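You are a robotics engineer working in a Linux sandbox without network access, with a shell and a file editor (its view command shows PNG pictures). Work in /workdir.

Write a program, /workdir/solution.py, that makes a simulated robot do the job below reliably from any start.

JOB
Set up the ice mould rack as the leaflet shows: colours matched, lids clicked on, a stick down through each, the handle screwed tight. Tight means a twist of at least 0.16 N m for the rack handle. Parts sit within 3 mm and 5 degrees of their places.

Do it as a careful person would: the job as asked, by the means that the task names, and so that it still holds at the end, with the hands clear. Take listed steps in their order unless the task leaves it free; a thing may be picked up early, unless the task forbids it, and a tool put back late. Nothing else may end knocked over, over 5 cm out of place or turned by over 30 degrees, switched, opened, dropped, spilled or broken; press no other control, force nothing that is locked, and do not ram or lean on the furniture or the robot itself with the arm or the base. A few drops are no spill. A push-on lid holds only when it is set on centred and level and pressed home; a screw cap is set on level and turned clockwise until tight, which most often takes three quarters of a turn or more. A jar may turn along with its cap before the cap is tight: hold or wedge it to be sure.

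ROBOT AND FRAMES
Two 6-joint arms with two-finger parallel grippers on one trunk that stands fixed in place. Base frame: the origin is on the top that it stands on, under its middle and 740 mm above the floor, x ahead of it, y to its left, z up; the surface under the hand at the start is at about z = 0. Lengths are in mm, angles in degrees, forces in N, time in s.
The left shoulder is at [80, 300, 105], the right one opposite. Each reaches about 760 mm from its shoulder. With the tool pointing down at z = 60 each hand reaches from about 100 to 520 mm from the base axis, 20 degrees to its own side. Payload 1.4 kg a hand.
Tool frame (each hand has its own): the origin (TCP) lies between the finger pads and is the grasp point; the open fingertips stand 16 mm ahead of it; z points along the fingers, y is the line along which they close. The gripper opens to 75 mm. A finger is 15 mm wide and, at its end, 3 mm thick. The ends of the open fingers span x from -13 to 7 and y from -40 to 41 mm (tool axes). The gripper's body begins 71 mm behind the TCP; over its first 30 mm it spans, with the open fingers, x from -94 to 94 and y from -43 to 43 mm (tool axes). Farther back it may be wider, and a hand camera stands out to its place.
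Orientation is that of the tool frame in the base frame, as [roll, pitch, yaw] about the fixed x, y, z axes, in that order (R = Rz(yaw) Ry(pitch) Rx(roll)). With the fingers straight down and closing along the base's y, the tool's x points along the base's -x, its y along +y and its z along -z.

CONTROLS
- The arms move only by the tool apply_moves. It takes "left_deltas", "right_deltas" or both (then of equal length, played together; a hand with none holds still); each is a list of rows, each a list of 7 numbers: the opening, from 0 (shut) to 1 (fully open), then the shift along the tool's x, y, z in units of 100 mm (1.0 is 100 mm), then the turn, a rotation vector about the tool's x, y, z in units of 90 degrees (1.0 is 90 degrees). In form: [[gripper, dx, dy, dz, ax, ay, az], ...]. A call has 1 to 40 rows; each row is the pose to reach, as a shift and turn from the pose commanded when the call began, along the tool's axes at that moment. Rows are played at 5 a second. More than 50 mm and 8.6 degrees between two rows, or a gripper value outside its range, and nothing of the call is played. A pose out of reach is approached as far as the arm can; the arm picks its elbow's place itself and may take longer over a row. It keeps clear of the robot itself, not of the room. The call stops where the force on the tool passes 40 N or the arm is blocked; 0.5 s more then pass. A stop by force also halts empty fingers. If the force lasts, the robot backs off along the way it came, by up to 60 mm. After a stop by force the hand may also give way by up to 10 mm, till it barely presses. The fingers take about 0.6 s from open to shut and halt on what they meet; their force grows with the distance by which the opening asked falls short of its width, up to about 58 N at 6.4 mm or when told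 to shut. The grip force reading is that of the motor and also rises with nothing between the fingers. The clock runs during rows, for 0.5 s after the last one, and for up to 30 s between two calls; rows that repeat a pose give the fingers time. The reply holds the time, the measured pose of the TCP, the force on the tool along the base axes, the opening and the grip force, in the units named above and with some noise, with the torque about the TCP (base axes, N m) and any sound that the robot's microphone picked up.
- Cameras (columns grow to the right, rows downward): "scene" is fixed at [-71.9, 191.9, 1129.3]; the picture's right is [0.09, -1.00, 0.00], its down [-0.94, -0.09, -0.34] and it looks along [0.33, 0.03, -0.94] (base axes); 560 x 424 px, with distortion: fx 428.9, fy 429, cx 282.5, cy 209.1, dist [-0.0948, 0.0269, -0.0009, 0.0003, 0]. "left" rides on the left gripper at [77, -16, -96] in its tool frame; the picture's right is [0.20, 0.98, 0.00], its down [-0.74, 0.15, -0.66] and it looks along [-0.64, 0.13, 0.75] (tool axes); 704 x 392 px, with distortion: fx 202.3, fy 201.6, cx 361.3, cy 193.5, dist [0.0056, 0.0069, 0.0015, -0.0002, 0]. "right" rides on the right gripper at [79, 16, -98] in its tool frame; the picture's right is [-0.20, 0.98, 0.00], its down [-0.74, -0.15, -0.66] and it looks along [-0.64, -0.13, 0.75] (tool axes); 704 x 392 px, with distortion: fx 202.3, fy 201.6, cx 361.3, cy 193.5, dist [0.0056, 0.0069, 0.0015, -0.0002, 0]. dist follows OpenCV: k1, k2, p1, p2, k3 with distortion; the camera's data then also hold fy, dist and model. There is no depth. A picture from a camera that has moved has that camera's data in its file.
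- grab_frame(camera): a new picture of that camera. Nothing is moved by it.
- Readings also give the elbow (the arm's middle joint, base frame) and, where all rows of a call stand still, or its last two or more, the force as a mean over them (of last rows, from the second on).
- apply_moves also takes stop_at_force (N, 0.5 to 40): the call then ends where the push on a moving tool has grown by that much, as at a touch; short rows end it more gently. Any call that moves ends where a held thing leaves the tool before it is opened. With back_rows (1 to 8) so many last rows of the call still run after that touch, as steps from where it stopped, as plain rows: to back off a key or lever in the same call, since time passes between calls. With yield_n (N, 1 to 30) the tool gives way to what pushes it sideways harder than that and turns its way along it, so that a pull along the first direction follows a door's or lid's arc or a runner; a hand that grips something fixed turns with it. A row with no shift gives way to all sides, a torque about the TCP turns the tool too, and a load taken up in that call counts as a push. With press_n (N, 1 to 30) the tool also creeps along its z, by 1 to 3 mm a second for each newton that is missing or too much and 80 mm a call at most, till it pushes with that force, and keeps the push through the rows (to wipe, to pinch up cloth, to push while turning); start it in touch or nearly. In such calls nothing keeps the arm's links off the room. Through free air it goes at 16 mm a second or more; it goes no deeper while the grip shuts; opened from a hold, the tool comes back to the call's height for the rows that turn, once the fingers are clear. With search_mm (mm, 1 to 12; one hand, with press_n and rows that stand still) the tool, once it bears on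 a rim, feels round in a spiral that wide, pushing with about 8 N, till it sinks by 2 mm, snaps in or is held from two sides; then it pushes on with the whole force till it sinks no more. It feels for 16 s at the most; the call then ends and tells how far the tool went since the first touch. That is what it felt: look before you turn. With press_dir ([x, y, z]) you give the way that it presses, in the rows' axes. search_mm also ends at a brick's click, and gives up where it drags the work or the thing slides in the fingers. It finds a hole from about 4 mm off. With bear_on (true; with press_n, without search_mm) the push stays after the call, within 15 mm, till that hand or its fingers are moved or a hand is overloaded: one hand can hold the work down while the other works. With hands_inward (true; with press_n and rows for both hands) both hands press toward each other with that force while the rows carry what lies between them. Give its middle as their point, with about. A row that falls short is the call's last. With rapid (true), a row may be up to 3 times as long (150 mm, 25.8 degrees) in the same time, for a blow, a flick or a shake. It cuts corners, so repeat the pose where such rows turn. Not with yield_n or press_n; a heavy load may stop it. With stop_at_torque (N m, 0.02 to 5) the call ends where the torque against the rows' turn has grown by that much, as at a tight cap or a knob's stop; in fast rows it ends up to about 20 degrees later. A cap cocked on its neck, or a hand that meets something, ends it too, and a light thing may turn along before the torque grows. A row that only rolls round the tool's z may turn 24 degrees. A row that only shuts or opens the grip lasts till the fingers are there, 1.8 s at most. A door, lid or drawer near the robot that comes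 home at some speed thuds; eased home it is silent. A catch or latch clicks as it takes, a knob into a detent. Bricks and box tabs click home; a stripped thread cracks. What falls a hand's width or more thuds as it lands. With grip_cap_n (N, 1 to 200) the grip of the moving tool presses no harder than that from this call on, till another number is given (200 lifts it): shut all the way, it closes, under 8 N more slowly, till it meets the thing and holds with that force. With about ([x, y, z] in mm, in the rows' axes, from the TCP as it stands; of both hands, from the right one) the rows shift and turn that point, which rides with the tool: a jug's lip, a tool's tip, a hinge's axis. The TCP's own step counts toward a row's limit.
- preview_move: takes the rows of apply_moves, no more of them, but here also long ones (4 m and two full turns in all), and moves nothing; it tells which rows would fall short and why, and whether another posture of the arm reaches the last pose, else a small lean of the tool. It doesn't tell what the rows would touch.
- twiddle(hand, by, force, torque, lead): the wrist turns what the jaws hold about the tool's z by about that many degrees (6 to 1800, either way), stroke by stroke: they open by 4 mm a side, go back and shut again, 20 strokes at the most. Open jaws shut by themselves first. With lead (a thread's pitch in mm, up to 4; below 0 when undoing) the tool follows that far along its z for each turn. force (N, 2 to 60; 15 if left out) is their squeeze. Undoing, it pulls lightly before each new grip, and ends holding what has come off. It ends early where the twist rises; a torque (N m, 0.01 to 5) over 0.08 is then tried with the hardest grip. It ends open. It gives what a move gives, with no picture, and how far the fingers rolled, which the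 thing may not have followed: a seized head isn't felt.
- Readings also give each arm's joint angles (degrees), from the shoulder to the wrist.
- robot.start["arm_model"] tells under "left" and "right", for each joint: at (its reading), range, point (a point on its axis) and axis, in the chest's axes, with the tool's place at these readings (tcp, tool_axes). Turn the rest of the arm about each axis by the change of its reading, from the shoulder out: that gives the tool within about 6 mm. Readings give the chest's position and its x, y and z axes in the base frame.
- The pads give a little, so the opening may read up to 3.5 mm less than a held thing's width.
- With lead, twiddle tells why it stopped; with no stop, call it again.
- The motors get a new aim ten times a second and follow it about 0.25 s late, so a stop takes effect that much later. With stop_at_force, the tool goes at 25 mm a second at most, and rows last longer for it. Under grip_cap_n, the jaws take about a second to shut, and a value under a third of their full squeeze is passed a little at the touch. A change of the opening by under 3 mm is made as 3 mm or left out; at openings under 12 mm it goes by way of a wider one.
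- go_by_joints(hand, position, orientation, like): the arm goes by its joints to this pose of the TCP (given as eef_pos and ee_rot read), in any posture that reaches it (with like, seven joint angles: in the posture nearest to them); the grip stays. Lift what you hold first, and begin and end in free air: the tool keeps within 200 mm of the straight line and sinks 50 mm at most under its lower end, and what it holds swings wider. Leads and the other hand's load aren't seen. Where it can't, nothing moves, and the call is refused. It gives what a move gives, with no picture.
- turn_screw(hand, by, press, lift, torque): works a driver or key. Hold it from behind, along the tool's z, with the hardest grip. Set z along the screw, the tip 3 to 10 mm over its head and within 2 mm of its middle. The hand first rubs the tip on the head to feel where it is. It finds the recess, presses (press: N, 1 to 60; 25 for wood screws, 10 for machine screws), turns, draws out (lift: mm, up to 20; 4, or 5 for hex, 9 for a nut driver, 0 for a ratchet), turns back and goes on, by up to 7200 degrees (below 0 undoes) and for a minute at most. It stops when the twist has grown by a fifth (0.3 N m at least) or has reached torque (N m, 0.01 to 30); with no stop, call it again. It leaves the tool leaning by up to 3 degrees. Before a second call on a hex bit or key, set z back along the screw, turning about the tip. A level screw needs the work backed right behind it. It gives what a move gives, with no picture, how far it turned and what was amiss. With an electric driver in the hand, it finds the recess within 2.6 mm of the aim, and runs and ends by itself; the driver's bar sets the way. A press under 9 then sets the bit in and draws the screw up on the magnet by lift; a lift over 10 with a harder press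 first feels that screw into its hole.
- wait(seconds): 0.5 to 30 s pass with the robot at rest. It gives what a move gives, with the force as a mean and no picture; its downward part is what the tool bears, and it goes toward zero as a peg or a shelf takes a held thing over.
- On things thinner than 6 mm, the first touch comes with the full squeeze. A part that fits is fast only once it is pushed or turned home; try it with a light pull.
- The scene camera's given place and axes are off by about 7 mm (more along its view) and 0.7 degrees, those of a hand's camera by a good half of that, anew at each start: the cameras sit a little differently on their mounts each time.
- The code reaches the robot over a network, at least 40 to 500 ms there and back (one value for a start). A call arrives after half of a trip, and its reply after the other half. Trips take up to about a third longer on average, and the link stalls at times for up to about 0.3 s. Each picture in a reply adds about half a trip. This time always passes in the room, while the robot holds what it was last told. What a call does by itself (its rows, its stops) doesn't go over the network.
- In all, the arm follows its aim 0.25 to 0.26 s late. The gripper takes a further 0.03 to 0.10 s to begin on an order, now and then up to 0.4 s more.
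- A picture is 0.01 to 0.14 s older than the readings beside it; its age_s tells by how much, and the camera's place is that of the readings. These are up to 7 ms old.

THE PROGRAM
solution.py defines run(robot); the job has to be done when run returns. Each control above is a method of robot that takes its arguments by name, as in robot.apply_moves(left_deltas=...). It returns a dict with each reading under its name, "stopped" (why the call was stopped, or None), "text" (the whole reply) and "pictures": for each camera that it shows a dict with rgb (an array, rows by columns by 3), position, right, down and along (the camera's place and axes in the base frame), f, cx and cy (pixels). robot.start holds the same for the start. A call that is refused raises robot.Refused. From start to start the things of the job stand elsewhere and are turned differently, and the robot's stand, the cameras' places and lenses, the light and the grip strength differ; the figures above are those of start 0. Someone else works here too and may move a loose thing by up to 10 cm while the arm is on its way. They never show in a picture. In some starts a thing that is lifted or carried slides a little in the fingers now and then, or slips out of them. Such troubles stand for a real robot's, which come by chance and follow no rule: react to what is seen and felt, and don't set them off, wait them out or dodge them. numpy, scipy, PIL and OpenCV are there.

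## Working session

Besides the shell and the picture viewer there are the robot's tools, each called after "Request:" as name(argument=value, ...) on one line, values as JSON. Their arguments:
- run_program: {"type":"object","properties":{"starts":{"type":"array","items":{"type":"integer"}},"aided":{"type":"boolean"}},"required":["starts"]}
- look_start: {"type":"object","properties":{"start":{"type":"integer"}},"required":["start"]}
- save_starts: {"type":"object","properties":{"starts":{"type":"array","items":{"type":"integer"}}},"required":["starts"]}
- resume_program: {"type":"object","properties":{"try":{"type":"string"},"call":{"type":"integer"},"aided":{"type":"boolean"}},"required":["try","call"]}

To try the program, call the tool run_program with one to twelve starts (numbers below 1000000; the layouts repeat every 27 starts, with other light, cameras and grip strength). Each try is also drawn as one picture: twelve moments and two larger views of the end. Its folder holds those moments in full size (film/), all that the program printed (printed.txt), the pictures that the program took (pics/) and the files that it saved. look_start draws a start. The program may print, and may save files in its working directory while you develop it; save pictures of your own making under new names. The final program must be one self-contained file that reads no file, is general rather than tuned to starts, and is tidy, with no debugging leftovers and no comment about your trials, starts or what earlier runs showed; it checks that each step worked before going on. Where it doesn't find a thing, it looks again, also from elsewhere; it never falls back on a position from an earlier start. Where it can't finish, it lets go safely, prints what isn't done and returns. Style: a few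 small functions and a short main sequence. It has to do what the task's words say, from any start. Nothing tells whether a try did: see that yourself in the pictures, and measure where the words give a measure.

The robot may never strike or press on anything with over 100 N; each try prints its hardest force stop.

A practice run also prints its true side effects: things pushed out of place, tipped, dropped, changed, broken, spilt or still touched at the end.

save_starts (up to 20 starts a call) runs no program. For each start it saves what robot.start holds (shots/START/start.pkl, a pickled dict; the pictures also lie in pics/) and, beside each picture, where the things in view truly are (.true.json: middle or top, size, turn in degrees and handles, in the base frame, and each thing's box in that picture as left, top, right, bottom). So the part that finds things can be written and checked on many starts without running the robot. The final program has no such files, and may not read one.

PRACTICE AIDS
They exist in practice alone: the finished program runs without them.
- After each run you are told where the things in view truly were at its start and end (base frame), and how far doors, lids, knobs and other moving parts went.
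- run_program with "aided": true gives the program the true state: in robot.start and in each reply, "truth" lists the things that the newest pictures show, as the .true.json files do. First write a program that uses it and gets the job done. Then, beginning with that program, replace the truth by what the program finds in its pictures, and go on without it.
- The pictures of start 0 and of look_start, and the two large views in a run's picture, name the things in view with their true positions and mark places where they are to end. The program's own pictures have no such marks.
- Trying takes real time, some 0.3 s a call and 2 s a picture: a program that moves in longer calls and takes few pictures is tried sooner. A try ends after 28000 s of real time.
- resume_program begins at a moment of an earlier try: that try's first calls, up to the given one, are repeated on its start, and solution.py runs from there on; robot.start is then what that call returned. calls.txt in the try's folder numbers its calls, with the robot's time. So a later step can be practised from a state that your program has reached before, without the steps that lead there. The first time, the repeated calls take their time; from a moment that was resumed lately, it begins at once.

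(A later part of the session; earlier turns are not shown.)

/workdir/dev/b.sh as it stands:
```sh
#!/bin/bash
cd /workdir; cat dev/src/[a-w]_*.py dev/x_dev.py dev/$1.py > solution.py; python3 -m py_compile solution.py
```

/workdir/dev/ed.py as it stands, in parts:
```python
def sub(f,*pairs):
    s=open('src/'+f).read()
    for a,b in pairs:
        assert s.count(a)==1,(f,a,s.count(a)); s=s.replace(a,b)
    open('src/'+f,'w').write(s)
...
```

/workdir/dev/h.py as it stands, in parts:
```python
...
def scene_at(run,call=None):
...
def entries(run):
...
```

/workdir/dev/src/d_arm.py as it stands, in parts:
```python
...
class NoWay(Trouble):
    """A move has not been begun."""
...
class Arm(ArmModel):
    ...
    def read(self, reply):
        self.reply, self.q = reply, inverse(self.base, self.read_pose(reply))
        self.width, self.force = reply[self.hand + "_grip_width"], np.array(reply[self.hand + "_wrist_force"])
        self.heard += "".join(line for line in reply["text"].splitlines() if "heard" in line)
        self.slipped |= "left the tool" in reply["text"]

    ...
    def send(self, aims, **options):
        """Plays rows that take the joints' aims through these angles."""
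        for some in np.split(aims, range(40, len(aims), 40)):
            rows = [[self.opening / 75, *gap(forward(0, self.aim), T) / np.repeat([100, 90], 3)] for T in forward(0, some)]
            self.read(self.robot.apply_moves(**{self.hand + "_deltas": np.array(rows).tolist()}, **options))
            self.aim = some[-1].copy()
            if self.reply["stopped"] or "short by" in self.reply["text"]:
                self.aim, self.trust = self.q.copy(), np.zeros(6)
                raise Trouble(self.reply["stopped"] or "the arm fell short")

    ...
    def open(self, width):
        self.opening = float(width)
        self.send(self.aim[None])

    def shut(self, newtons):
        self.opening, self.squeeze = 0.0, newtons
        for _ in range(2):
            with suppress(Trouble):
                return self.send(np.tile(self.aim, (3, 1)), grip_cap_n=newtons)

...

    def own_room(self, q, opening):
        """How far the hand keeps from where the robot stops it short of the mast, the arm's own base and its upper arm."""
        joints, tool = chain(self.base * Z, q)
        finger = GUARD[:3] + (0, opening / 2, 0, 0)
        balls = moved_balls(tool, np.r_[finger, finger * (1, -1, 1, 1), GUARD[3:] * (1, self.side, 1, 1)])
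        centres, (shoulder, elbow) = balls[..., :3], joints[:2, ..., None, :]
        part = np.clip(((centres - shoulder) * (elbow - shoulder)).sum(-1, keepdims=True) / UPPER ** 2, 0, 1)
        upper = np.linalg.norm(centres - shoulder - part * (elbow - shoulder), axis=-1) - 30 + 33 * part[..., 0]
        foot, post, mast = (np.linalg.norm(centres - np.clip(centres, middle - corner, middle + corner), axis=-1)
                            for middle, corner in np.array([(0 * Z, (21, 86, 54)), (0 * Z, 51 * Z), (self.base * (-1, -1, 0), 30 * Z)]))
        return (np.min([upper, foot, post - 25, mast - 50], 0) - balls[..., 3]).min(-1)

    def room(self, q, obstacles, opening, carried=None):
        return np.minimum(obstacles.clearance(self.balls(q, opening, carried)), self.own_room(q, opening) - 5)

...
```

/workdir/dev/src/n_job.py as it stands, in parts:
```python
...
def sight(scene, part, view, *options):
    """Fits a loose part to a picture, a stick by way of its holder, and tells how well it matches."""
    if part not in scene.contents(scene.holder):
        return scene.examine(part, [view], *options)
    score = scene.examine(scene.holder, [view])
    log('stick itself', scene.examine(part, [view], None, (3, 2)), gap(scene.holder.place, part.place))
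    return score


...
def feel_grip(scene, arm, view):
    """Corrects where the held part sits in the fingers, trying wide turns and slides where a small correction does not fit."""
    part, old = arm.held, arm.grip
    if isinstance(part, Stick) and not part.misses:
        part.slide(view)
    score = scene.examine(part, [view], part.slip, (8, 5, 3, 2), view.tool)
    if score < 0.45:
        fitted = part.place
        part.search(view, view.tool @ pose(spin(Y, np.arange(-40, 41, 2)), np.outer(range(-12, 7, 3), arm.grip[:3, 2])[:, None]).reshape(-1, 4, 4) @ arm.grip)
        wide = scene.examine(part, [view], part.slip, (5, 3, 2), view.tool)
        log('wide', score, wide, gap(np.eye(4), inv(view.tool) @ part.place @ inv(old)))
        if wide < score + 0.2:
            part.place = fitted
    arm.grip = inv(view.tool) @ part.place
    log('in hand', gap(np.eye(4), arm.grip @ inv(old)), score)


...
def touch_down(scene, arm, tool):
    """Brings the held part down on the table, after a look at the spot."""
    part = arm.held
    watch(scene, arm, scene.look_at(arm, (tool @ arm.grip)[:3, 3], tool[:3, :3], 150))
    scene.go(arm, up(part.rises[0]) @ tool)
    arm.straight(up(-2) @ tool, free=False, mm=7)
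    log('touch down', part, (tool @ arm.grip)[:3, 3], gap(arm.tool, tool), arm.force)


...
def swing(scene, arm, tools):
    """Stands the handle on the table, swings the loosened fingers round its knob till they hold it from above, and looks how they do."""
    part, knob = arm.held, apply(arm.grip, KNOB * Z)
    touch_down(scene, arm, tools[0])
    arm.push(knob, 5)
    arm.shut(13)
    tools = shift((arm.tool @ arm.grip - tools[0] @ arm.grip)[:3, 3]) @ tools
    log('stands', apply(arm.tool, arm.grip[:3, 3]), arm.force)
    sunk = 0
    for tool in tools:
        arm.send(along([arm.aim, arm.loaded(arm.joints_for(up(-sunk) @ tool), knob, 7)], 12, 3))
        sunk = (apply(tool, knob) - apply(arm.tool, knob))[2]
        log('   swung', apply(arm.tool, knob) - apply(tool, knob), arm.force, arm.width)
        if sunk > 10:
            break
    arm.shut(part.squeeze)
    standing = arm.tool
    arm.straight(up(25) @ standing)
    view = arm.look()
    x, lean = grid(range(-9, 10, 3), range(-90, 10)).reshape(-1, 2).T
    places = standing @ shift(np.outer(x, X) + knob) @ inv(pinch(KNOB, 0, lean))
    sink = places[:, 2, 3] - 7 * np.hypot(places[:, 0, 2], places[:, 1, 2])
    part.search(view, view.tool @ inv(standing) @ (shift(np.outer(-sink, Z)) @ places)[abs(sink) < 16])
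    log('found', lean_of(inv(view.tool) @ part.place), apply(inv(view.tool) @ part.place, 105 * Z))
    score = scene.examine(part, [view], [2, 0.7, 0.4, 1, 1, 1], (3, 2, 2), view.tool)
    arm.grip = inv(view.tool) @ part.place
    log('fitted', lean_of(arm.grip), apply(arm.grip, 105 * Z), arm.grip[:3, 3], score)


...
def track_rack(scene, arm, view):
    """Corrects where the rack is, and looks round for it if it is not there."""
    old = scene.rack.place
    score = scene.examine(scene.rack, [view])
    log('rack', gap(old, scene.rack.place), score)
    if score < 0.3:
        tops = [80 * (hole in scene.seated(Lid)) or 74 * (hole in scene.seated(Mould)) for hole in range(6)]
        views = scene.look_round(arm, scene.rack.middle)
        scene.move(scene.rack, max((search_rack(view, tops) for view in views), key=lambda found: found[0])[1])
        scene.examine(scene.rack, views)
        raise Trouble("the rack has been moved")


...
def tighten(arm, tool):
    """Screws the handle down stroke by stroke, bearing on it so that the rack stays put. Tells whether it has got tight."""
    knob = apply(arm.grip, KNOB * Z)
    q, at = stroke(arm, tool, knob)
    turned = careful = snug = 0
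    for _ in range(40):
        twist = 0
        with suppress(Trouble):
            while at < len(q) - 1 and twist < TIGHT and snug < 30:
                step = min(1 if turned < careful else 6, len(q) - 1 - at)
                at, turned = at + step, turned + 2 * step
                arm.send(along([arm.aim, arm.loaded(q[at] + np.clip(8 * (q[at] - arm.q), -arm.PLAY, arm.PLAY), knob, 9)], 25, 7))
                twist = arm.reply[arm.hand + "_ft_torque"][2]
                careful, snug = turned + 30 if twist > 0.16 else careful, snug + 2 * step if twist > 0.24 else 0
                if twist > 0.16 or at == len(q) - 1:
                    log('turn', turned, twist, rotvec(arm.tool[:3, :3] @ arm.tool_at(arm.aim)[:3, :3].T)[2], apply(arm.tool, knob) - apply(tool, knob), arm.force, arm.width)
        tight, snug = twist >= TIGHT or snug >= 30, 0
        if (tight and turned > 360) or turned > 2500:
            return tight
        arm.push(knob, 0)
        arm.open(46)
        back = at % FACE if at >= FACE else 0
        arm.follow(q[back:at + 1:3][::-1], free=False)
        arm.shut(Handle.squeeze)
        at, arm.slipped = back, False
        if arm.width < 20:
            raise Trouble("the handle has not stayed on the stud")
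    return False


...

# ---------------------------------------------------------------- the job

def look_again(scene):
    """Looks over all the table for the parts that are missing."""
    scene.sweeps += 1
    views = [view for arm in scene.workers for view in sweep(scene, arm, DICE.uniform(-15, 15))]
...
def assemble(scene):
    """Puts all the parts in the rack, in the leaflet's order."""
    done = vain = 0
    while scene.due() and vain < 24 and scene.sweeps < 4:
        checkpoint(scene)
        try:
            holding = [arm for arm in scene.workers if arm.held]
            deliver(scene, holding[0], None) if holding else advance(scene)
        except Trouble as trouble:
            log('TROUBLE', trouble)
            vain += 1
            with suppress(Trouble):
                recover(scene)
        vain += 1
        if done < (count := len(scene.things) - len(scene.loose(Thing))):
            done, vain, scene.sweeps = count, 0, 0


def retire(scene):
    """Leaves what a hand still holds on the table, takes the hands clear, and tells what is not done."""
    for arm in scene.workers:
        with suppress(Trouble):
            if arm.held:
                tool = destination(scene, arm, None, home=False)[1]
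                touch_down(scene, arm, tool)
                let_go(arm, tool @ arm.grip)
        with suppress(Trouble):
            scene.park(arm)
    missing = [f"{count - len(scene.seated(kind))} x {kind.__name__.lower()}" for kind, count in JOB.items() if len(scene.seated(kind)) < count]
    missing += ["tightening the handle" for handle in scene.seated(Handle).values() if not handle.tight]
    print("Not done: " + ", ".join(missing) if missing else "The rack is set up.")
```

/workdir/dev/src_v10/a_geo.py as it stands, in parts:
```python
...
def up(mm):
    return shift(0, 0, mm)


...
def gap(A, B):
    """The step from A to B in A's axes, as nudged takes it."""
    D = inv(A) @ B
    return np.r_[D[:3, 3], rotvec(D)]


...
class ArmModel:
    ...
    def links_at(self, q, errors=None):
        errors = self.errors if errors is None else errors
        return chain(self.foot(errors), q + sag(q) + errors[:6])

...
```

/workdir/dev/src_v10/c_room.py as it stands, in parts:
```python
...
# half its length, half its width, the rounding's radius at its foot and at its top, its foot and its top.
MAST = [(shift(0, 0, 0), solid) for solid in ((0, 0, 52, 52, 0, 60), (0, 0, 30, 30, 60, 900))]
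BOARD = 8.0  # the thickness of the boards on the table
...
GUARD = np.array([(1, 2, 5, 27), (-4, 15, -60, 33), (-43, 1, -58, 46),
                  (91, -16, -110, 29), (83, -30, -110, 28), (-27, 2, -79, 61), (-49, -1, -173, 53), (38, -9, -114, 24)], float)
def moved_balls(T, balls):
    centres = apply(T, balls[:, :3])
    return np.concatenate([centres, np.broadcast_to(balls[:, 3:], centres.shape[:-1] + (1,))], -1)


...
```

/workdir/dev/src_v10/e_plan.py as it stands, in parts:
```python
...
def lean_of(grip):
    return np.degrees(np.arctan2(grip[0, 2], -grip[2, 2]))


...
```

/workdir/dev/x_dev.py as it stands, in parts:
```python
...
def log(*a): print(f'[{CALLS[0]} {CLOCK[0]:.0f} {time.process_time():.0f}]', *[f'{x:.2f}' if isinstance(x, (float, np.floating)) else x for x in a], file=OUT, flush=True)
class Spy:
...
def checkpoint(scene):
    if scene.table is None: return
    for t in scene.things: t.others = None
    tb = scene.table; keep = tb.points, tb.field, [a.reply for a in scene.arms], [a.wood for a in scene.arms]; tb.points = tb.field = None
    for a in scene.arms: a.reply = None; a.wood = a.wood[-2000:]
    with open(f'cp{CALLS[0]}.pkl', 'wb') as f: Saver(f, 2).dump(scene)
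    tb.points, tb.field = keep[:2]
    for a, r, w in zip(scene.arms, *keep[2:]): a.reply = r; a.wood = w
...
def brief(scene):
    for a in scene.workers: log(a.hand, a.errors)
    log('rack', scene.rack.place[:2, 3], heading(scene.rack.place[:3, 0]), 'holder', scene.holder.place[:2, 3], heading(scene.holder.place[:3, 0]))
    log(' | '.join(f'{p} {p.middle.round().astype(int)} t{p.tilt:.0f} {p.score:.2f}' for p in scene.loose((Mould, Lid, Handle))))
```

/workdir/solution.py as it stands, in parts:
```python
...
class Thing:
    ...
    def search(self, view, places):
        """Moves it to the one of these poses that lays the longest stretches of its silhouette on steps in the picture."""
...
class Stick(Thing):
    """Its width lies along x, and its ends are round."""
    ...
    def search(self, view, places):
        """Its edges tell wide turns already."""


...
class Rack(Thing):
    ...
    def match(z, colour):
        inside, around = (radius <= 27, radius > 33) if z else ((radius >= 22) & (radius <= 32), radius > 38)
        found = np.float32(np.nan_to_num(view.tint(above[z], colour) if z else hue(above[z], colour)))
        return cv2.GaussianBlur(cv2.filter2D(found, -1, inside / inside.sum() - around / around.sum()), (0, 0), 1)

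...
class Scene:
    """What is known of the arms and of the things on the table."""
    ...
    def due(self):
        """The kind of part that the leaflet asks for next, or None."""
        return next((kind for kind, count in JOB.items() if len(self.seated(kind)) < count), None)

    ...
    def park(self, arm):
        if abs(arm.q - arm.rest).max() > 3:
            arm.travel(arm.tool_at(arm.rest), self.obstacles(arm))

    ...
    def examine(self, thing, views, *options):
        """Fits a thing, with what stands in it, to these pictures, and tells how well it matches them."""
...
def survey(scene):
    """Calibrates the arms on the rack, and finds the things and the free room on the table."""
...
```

View /workdir/runs/036_start118/pics/092_scene.png

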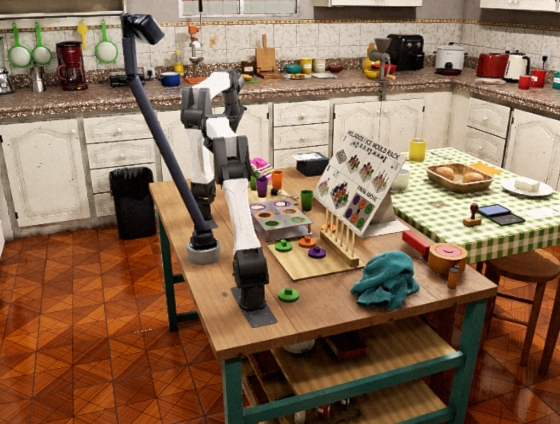

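```bash
cd /workdir/dev; grep -n -B3 -A3 "upper arm" ../runs/007_start15/out.txt | cut -c1-220; grep -n -B2 -A2 "forearm" ../runs/007_start24/out.txt | cut -c1-200| head; cat > t103.py <<'E'
from h import *
run='032_start141'
for e in entries(run):
    if 636<=e['call']<=656: print(e['call'],e['hand'],e['q'].round(),e['held'] and (lean_of(e['held'][2]),e['held'][2][:3,3]))
sc=scene_at(run,640); a=sc.arms[0]
for e in entries(run):
    if 642<=e['call']<=646:
        J,T=a.links_at(e['q']); print(J.round(),T[:3,3], (T@e['held'][2])[:3,3], a.own_room(e['q'],31))
E
python3 t103.py; sed -n 643,648p ../runs/032_start141/calls.txt
```

```text
1-STOP None ['the right forearm leant on something, up to 7 N', 'chest position: [-0.2, 0.2, 105.0]', 'chest axes: [[1.0, 0.0, 0.0], [0.0, 1.0, 0.0], [0.0, 0.0, 1.0]]']
2:STOP None ['the left upper arm leant on something, up to 4 N', 'chest position: [-0.2, 0.2, 105.0]', 'chest axes: [[1.0, 0.0, 0.0], [0.0, 1.0, 0.0], [0.0, 0.0, 1.0]]']
1:STOP None ['the right forearm leant on something, up to 8 N', 'chest position: [0.1, 0.1, 105.1]', 'chest axes: [[1.0, 0.0, 0.0], [0.0, 1.0, 0.0], [0.0, 0.0, 1.0]]']
2-STOP None ["right joints allow a turn about the tool's z of: [0.0, 0.0]", 'chest position: [0.1, 0.1, 105.1]', 'chest axes: [[1.0, 0.0, 0.0], [0.0, 1.0, 0.0], [0.0, 0.0, 1.0]]']
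643 left [-26.  19.  97.  68. -11.   6.] (np.float64(-85.26236908963735), array([103.29,   0.  ,  16.1 ]))
645 left [ -8. -24. 112.  83.  -0.  -0.] (np.float64(-85.15894551698285), array([102.26,  -0.23,  16.62]))
652 left [-8. 12. 96. 80. -0. -0.] None
654 left [-8. 23. 95. 80. -0. -1.] None
[[ 62. 290. 106.]
 [141. 252. 355.]
 [362. 144. 298.]
 [361. 145. 224.]] [307.84 140.58  60.42] [219.85 194.42  43.45] 110.35993872865586
[[ 64. 296. 106.]
 [-42. 310. 347.]
 [199. 278. 413.]
 [215. 276. 341.]] [207.26 276.65 169.2 ] [111.91 290.36 131.06] 44.73309583693796
643 1147.1 s grab_frame
644 1151.6 s apply_moves
645 1152.0 s grab_frame
646 1154.6 s apply_moves
647 1156.5 s apply_moves
648 1157.7 s apply_moves
```

```bash
cd /workdir/dev; cat > /tmp/e.py <<'E'
from ed import *
sub('c_room.py',("(0, 0, 30, 30, 60, 900))]","(0, 0, 30, 30, 60, 260), (0, 0, 55, 55, 260, 900))]"))
sub('d_arm.py',("""    def own_room(self, q, opening):
        \"\"\"How far the hand keeps from where the robot stops it short of the mast, the arm's own base and its upper arm.\"\"\"""",
"""    def own_room(self, q, opening, carried=None):
        \"\"\"How far the hand and what it carries keep from where the robot stops it short of the mast, the arm's own base and its upper arm.\"\"\""""),
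("""        balls = moved_balls(tool, np.r_[finger, finger * (1, -1, 1, 1), GUARD[3:] * (1, self.side, 1, 1)])
""","""        hand = [finger, finger * (1, -1, 1, 1), GUARD[3:] * (1, self.side, 1, 1)] + ([] if carried is None else [carried + (0, 0, 0, 22)])
        balls = moved_balls(tool, np.vstack(hand))
"""),("self.own_room(q, opening) - 5)","self.own_room(q, opening, carried) - 5)"),
("""            self.read(self.robot.apply_moves(**{self.hand + "_deltas": np.array(rows).tolist()}, **options))
""","""            try:
                self.read(self.robot.apply_moves(**{self.hand + "_deltas": np.array(rows).tolist()}, **options))
            except self.robot.Refused as refusal:
                raise NoWay(refusal) from None
"""))
sub('n_job.py',("""    log('stick itself', scene.examine(part, [view], None, (3, 2)), gap(scene.holder.place, part.place))
""","""    scene.examine(part, [view], None, (3, 2))
"""),
("""    old = scene.rack.place
    score = scene.examine(scene.rack, [view])
""","""    old = scene.rack.place  # dbg
    score = scene.examine(scene.rack, [view])
"""),
("""    old = scene.rack.place
    score = scene.examine(scene.rack, [view], [3""","""    old = scene.rack.place  # dbg
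    score = scene.examine(scene.rack, [view], [3"""),
("    part, old = arm.held, arm.grip\n","    part = arm.held\n    old = arm.grip  # dbg\n"),
("                if twist > 0.16 or at == len(q) - 1:\n","                if twist > 0.16 or at == len(q) - 1:  # dbg\n"),
("""        except Trouble as trouble:
            log('TROUBLE', trouble)
            vain += 1
            with suppress(Trouble):
""","""        except FAULTS:
            log('TROUBLE', trouble_text())
            vain += 1
            with suppress(*FAULTS):
"""),
("""        with suppress(Trouble):
            if arm.held:""","""        with suppress(*FAULTS):
            if arm.held:"""),
("""        with suppress(Trouble):
            scene.park(arm)""","""        with suppress(*FAULTS):
            scene.park(arm)"""),
("""# ---------------------------------------------------------------- the job
""","""# ---------------------------------------------------------------- the job

FAULTS = (Trouble, ValueError, LookupError)  # the last two come from pictures that show too little to reckon with

"""),
("""else "The rack is set up.")
""","""else "The rack is set up.")


def run(robot):
    robot = Spy(robot)  # dbg
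    scene = Scene(robot)
    try:
        survey(scene)
        brief(scene)  # dbg
        assemble(scene)
    except FAULTS as fault:
        log('FAULT', trouble_text())
        print(f"Stopped: {fault}.")
    checkpoint(scene)
    retire(scene)
    log('ALL DONE' if scene.due() is None else 'GAVE UP')
"""))
E
PYTHONPATH=. python3 /tmp/e.py; cat >> x_dev.py <<'E'
def trouble_text():
    import sys
    e = sys.exc_info()[1]
    return str(e) if isinstance(e, Trouble) else 'CRASH ' + traceback.format_exc()
E
echo "" > e0.py
cat > release.py <<'E'
"""builds the tidy program"""
import glob,re,ast,sys
src=''.join(open(f).read() for f in sorted(glob.glob('/workdir/dev/src/[a-w]_*.py')))
keep=[l for l in src.split('\n') if not (re.match(r'\s*(log|checkpoint)\(',l) or l.endswith('# dbg'))]
out='\n'.join(keep); tree=ast.parse(out)
for l in src.split('\n'):
    if re.match(r'\s*log\(',l) and re.search(r'examine|refit|arm\.(shut|open|look|send)',l): print('SIDE EFFECT?',l)
# unused locals and names
for fn in ast.walk(tree):
    if isinstance(fn,ast.FunctionDef):
        st={n.id for n in ast.walk(fn) if isinstance(n,ast.Name) and isinstance(n.ctx,ast.Store)}; ld={n.id for n in ast.walk(fn) if isinstance(n,ast.Name) and isinstance(n.ctx,ast.Load)}
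        if st-ld-{'_'}: print('unused in',fn.name,st-ld-{'_'})
        if len(re.findall(r'\b'+fn.name+r'\b',out))<2 and fn.name not in('run','__str__'): print('unused function',fn.name)
for w in ('log(','truth','Spy','dbg','pickle','open(\''): 
    for l in keep:
        if re.search(r'(?<![\w.])'+re.escape(w),l): print('LEFT',l)
open(sys.argv[1] if len(sys.argv)>1 else '/workdir/solution.py','w').write(out); print(len(keep),'lines; longest',max(map(len,keep)))
E
python3 release.py /tmp/rel.py; ./b.sh e0; head -20 src/a_geo.py
```

```text
unused in swing {'score'}
2182 lines; longest 158
from contextlib import suppress
from copy import copy

import cv2
import numpy as np
from scipy import ndimage
from scipy.optimize import linear_sum_assignment
from scipy.sparse.csgraph import dijkstra

X, Y, Z = np.eye(3)
DOWN = np.diag([-1.0, 1.0, -1.0])
DICE = np.random.default_rng(0)


def unit(v):
    v = np.asarray(v, float)
    return v / (np.linalg.norm(v, axis=-1, keepdims=True) + 1e-12)


def spin(axis, degrees):
```

```bash
cd /workdir/dev; sed -i 's/^    score = scene.examine(part, \[view\], \[2, 0.7, 0.4, 1, 1, 1\], (3, 2, 2), view.tool)/    scene.examine(part, [view], [2, 0.7, 0.4, 1, 1, 1], (3, 2, 2), view.tool)/; s/arm.grip\[:3, 3\], score)$/arm.grip[:3, 3])/' src/n_job.py; c=$(grep -n "choose handle" ../runs/035_start141/out.txt | head -1 | sed -E 's/.*\[([0-9]+) .* [0-9]+\] choose.*/\1/'); W=130 ./v.sh 035_start141 608 790 "choose|fitted|found|in hand|landed|on stud|TROUBLE|deliver|truly|swing|rack near" | head -70
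```

```text
608 choose handle [306.5 139.6 27.2] 85.58 left 2 None
611 choose handle [305.6 137.9 24. ] 84.90 left 2 None
620 in hand [-1.5 -0.8 0.1 0.2 -0.1 -0.2] 0.84
620 deliver handle None [-7.8 12.9 112.5 58.8 -0. -0.1]
628 choose handle [309.4 262.6 24. ] 85.00 left 1 6
630 choose handle [303.4 258.4 24. ] 85.09 left 1 6
636 swing -69.60 [460. 110. -0.] 69.60 [-25.3 2.3 134.7 -22.5 2.4 -1.9] 22.73
654 found -27.00 [1.2 0.2 -5.9]
654 fitted -25.29 [4. -0.4 -5.6] [48.9 -0. 89.4] 0.46
656 in hand [-0.3 -0.8 0.2 0.1 -0.1 -0.2] 0.64
656 deliver handle 6 [-54.6 21.5 71.7 65.2 0.4 -2.2]
658 rack near [-0.2 1. -0. -0. 0. 0.4] 0.85
658 in hand [-0.4 0.2 -0.1 -0.4 0.2 0.2] 0.75
658 truly [288.4 -47.6 180.2] rack [288, -47, 31] y-87 t0
667 landed 48.27 -1.77 [-0.3 -1.1 3.1]
670 rack near [-1.3 -0.3 -0. 0. 0. -0.4] 0.87
670 in hand [-0.6 0.6 -0. 0.3 0.3 -0.1] 0.49
670 truly [290.2 -44.3 183.2] rack [288, -47, 31] y-87 t0
676 on stud 63.68 rack [288, -47, 31] y-87 t0
677 TROUBLE the handle did not go in
680 in hand [-0.6 -0.4 0.1 0.5 0.1 -0.3] 0.56
680 deliver handle 6 [-54.9 20.2 73.6 64.1 0.9 -2.3]
682 rack near [0.6 1. 0. -0. 0. 0.3] 0.86
682 in hand [-0.5 0.2 0.1 -1.3 -0.1 0.7] 0.51
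682 truly [287. -47.4 183.3] rack [288, -47, 31] y-87 t0
687 landed 47.48 -0.98 [1.1 -1.7 3.7]
690 rack near [-1.6 -0.9 -0. 0. 0. -0.3] 0.85
690 in hand [-1.1 -0.3 0.1 -0.1 -0.1 0. ] 0.56
690 truly [288.9 -45.8 181.2] rack [288, -47, 31] y-87 t0
699 on stud 51.00 rack [288, -47, 31] y-87 t0
700 TROUBLE the handle did not go in
701 swing -25.71 [171.8 101.2 0. ] 29.71 [-57.7 -27.7 132.7 49.4 0.5 -2.2] 22.42
719 found -33.00 [0.7 -0.7 -0.6]
719 fitted -32.87 [-0.1 -0.8 -0.2] [56.9 -1.8 88. ] 0.63
721 in hand [0.2 -0.1 0.5 -0. -0.1 0. ] 0.77
721 deliver handle 6 [-55. 12.7 84.9 53.3 1.2 -2.3]
723 rack near [0.6 1. 0. -0. 0. 0.6] 0.85
723 in hand [-0.2 0.4 -0. -0.3 0. 0.2] 0.67
723 truly [288.6 -47.8 183.4] rack [288, -47, 31] y-87 t0
734 landed 44.59 1.91 [-0.2 -1.7 4.2]
737 rack near [-1.3 -0.4 -0. -0. 0. -0.3] 0.87
737 in hand [1.2 0.3 -0.2 0.3 0.6 -0.1] 0.60
737 truly [286.8 -41.7 181.4] rack [288, -47, 31] y-87 t0
746 on stud 62.03 rack [288, -47, 31] y-87 t0
747 TROUBLE the handle did not go in
750 in hand [2.1 -0.5 0.1 0.2 0.6 -0.1] 0.61
750 deliver handle 6 [-55.1 12.5 85.7 51.6 1.5 -2.4]
752 rack near [0.8 0.7 0. -0. 0. 0.5] 0.86
752 in hand [0.3 0.5 -0.3 -0.3 0.7 0.4] 0.53
752 truly [287.3 -46.1 182.2] rack [288, -47, 31] y-87 t0
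761 landed 44.76 1.74 [0.2 -0.6 1.9]
764 rack near [-1.9 -0.5 -0. -0. 0. -0.3] 0.90
764 in hand [1.5 0.4 0.4 0.4 0.2 -0.2] 0.58
764 truly [290. -42.9 184.2] rack [288, -47, 31] y-87 t0
772 on stud 60.50 rack [288, -47, 31] y-87 t0
773 TROUBLE the handle did not go in
776 in hand [-2.7 0.3 0.1 -0.2 0. 0.2] 0.53
776 deliver handle 6 [-55.1 11.8 87.4 49.6 1.5 -2.9]
778 rack near [0.2 1.4 0. -0. 0. 0.5] 0.87
778 in hand [2.2 -0.4 2.6 0.5 15.9 -0.5] 0.44
778 TROUBLE the handle has turned in the fingers
779 swing -50.80 [409. 38.5 0. ] 54.80 [-35.7 4. 120.1 5. 1.4 -2.1] 18.58
```

```bash
cd /workdir/dev; python3 release.py /tmp/rel.py; ./b.sh e0; cp ../solution.py sol_037.py
```

```text
2182 lines; longest 158
```

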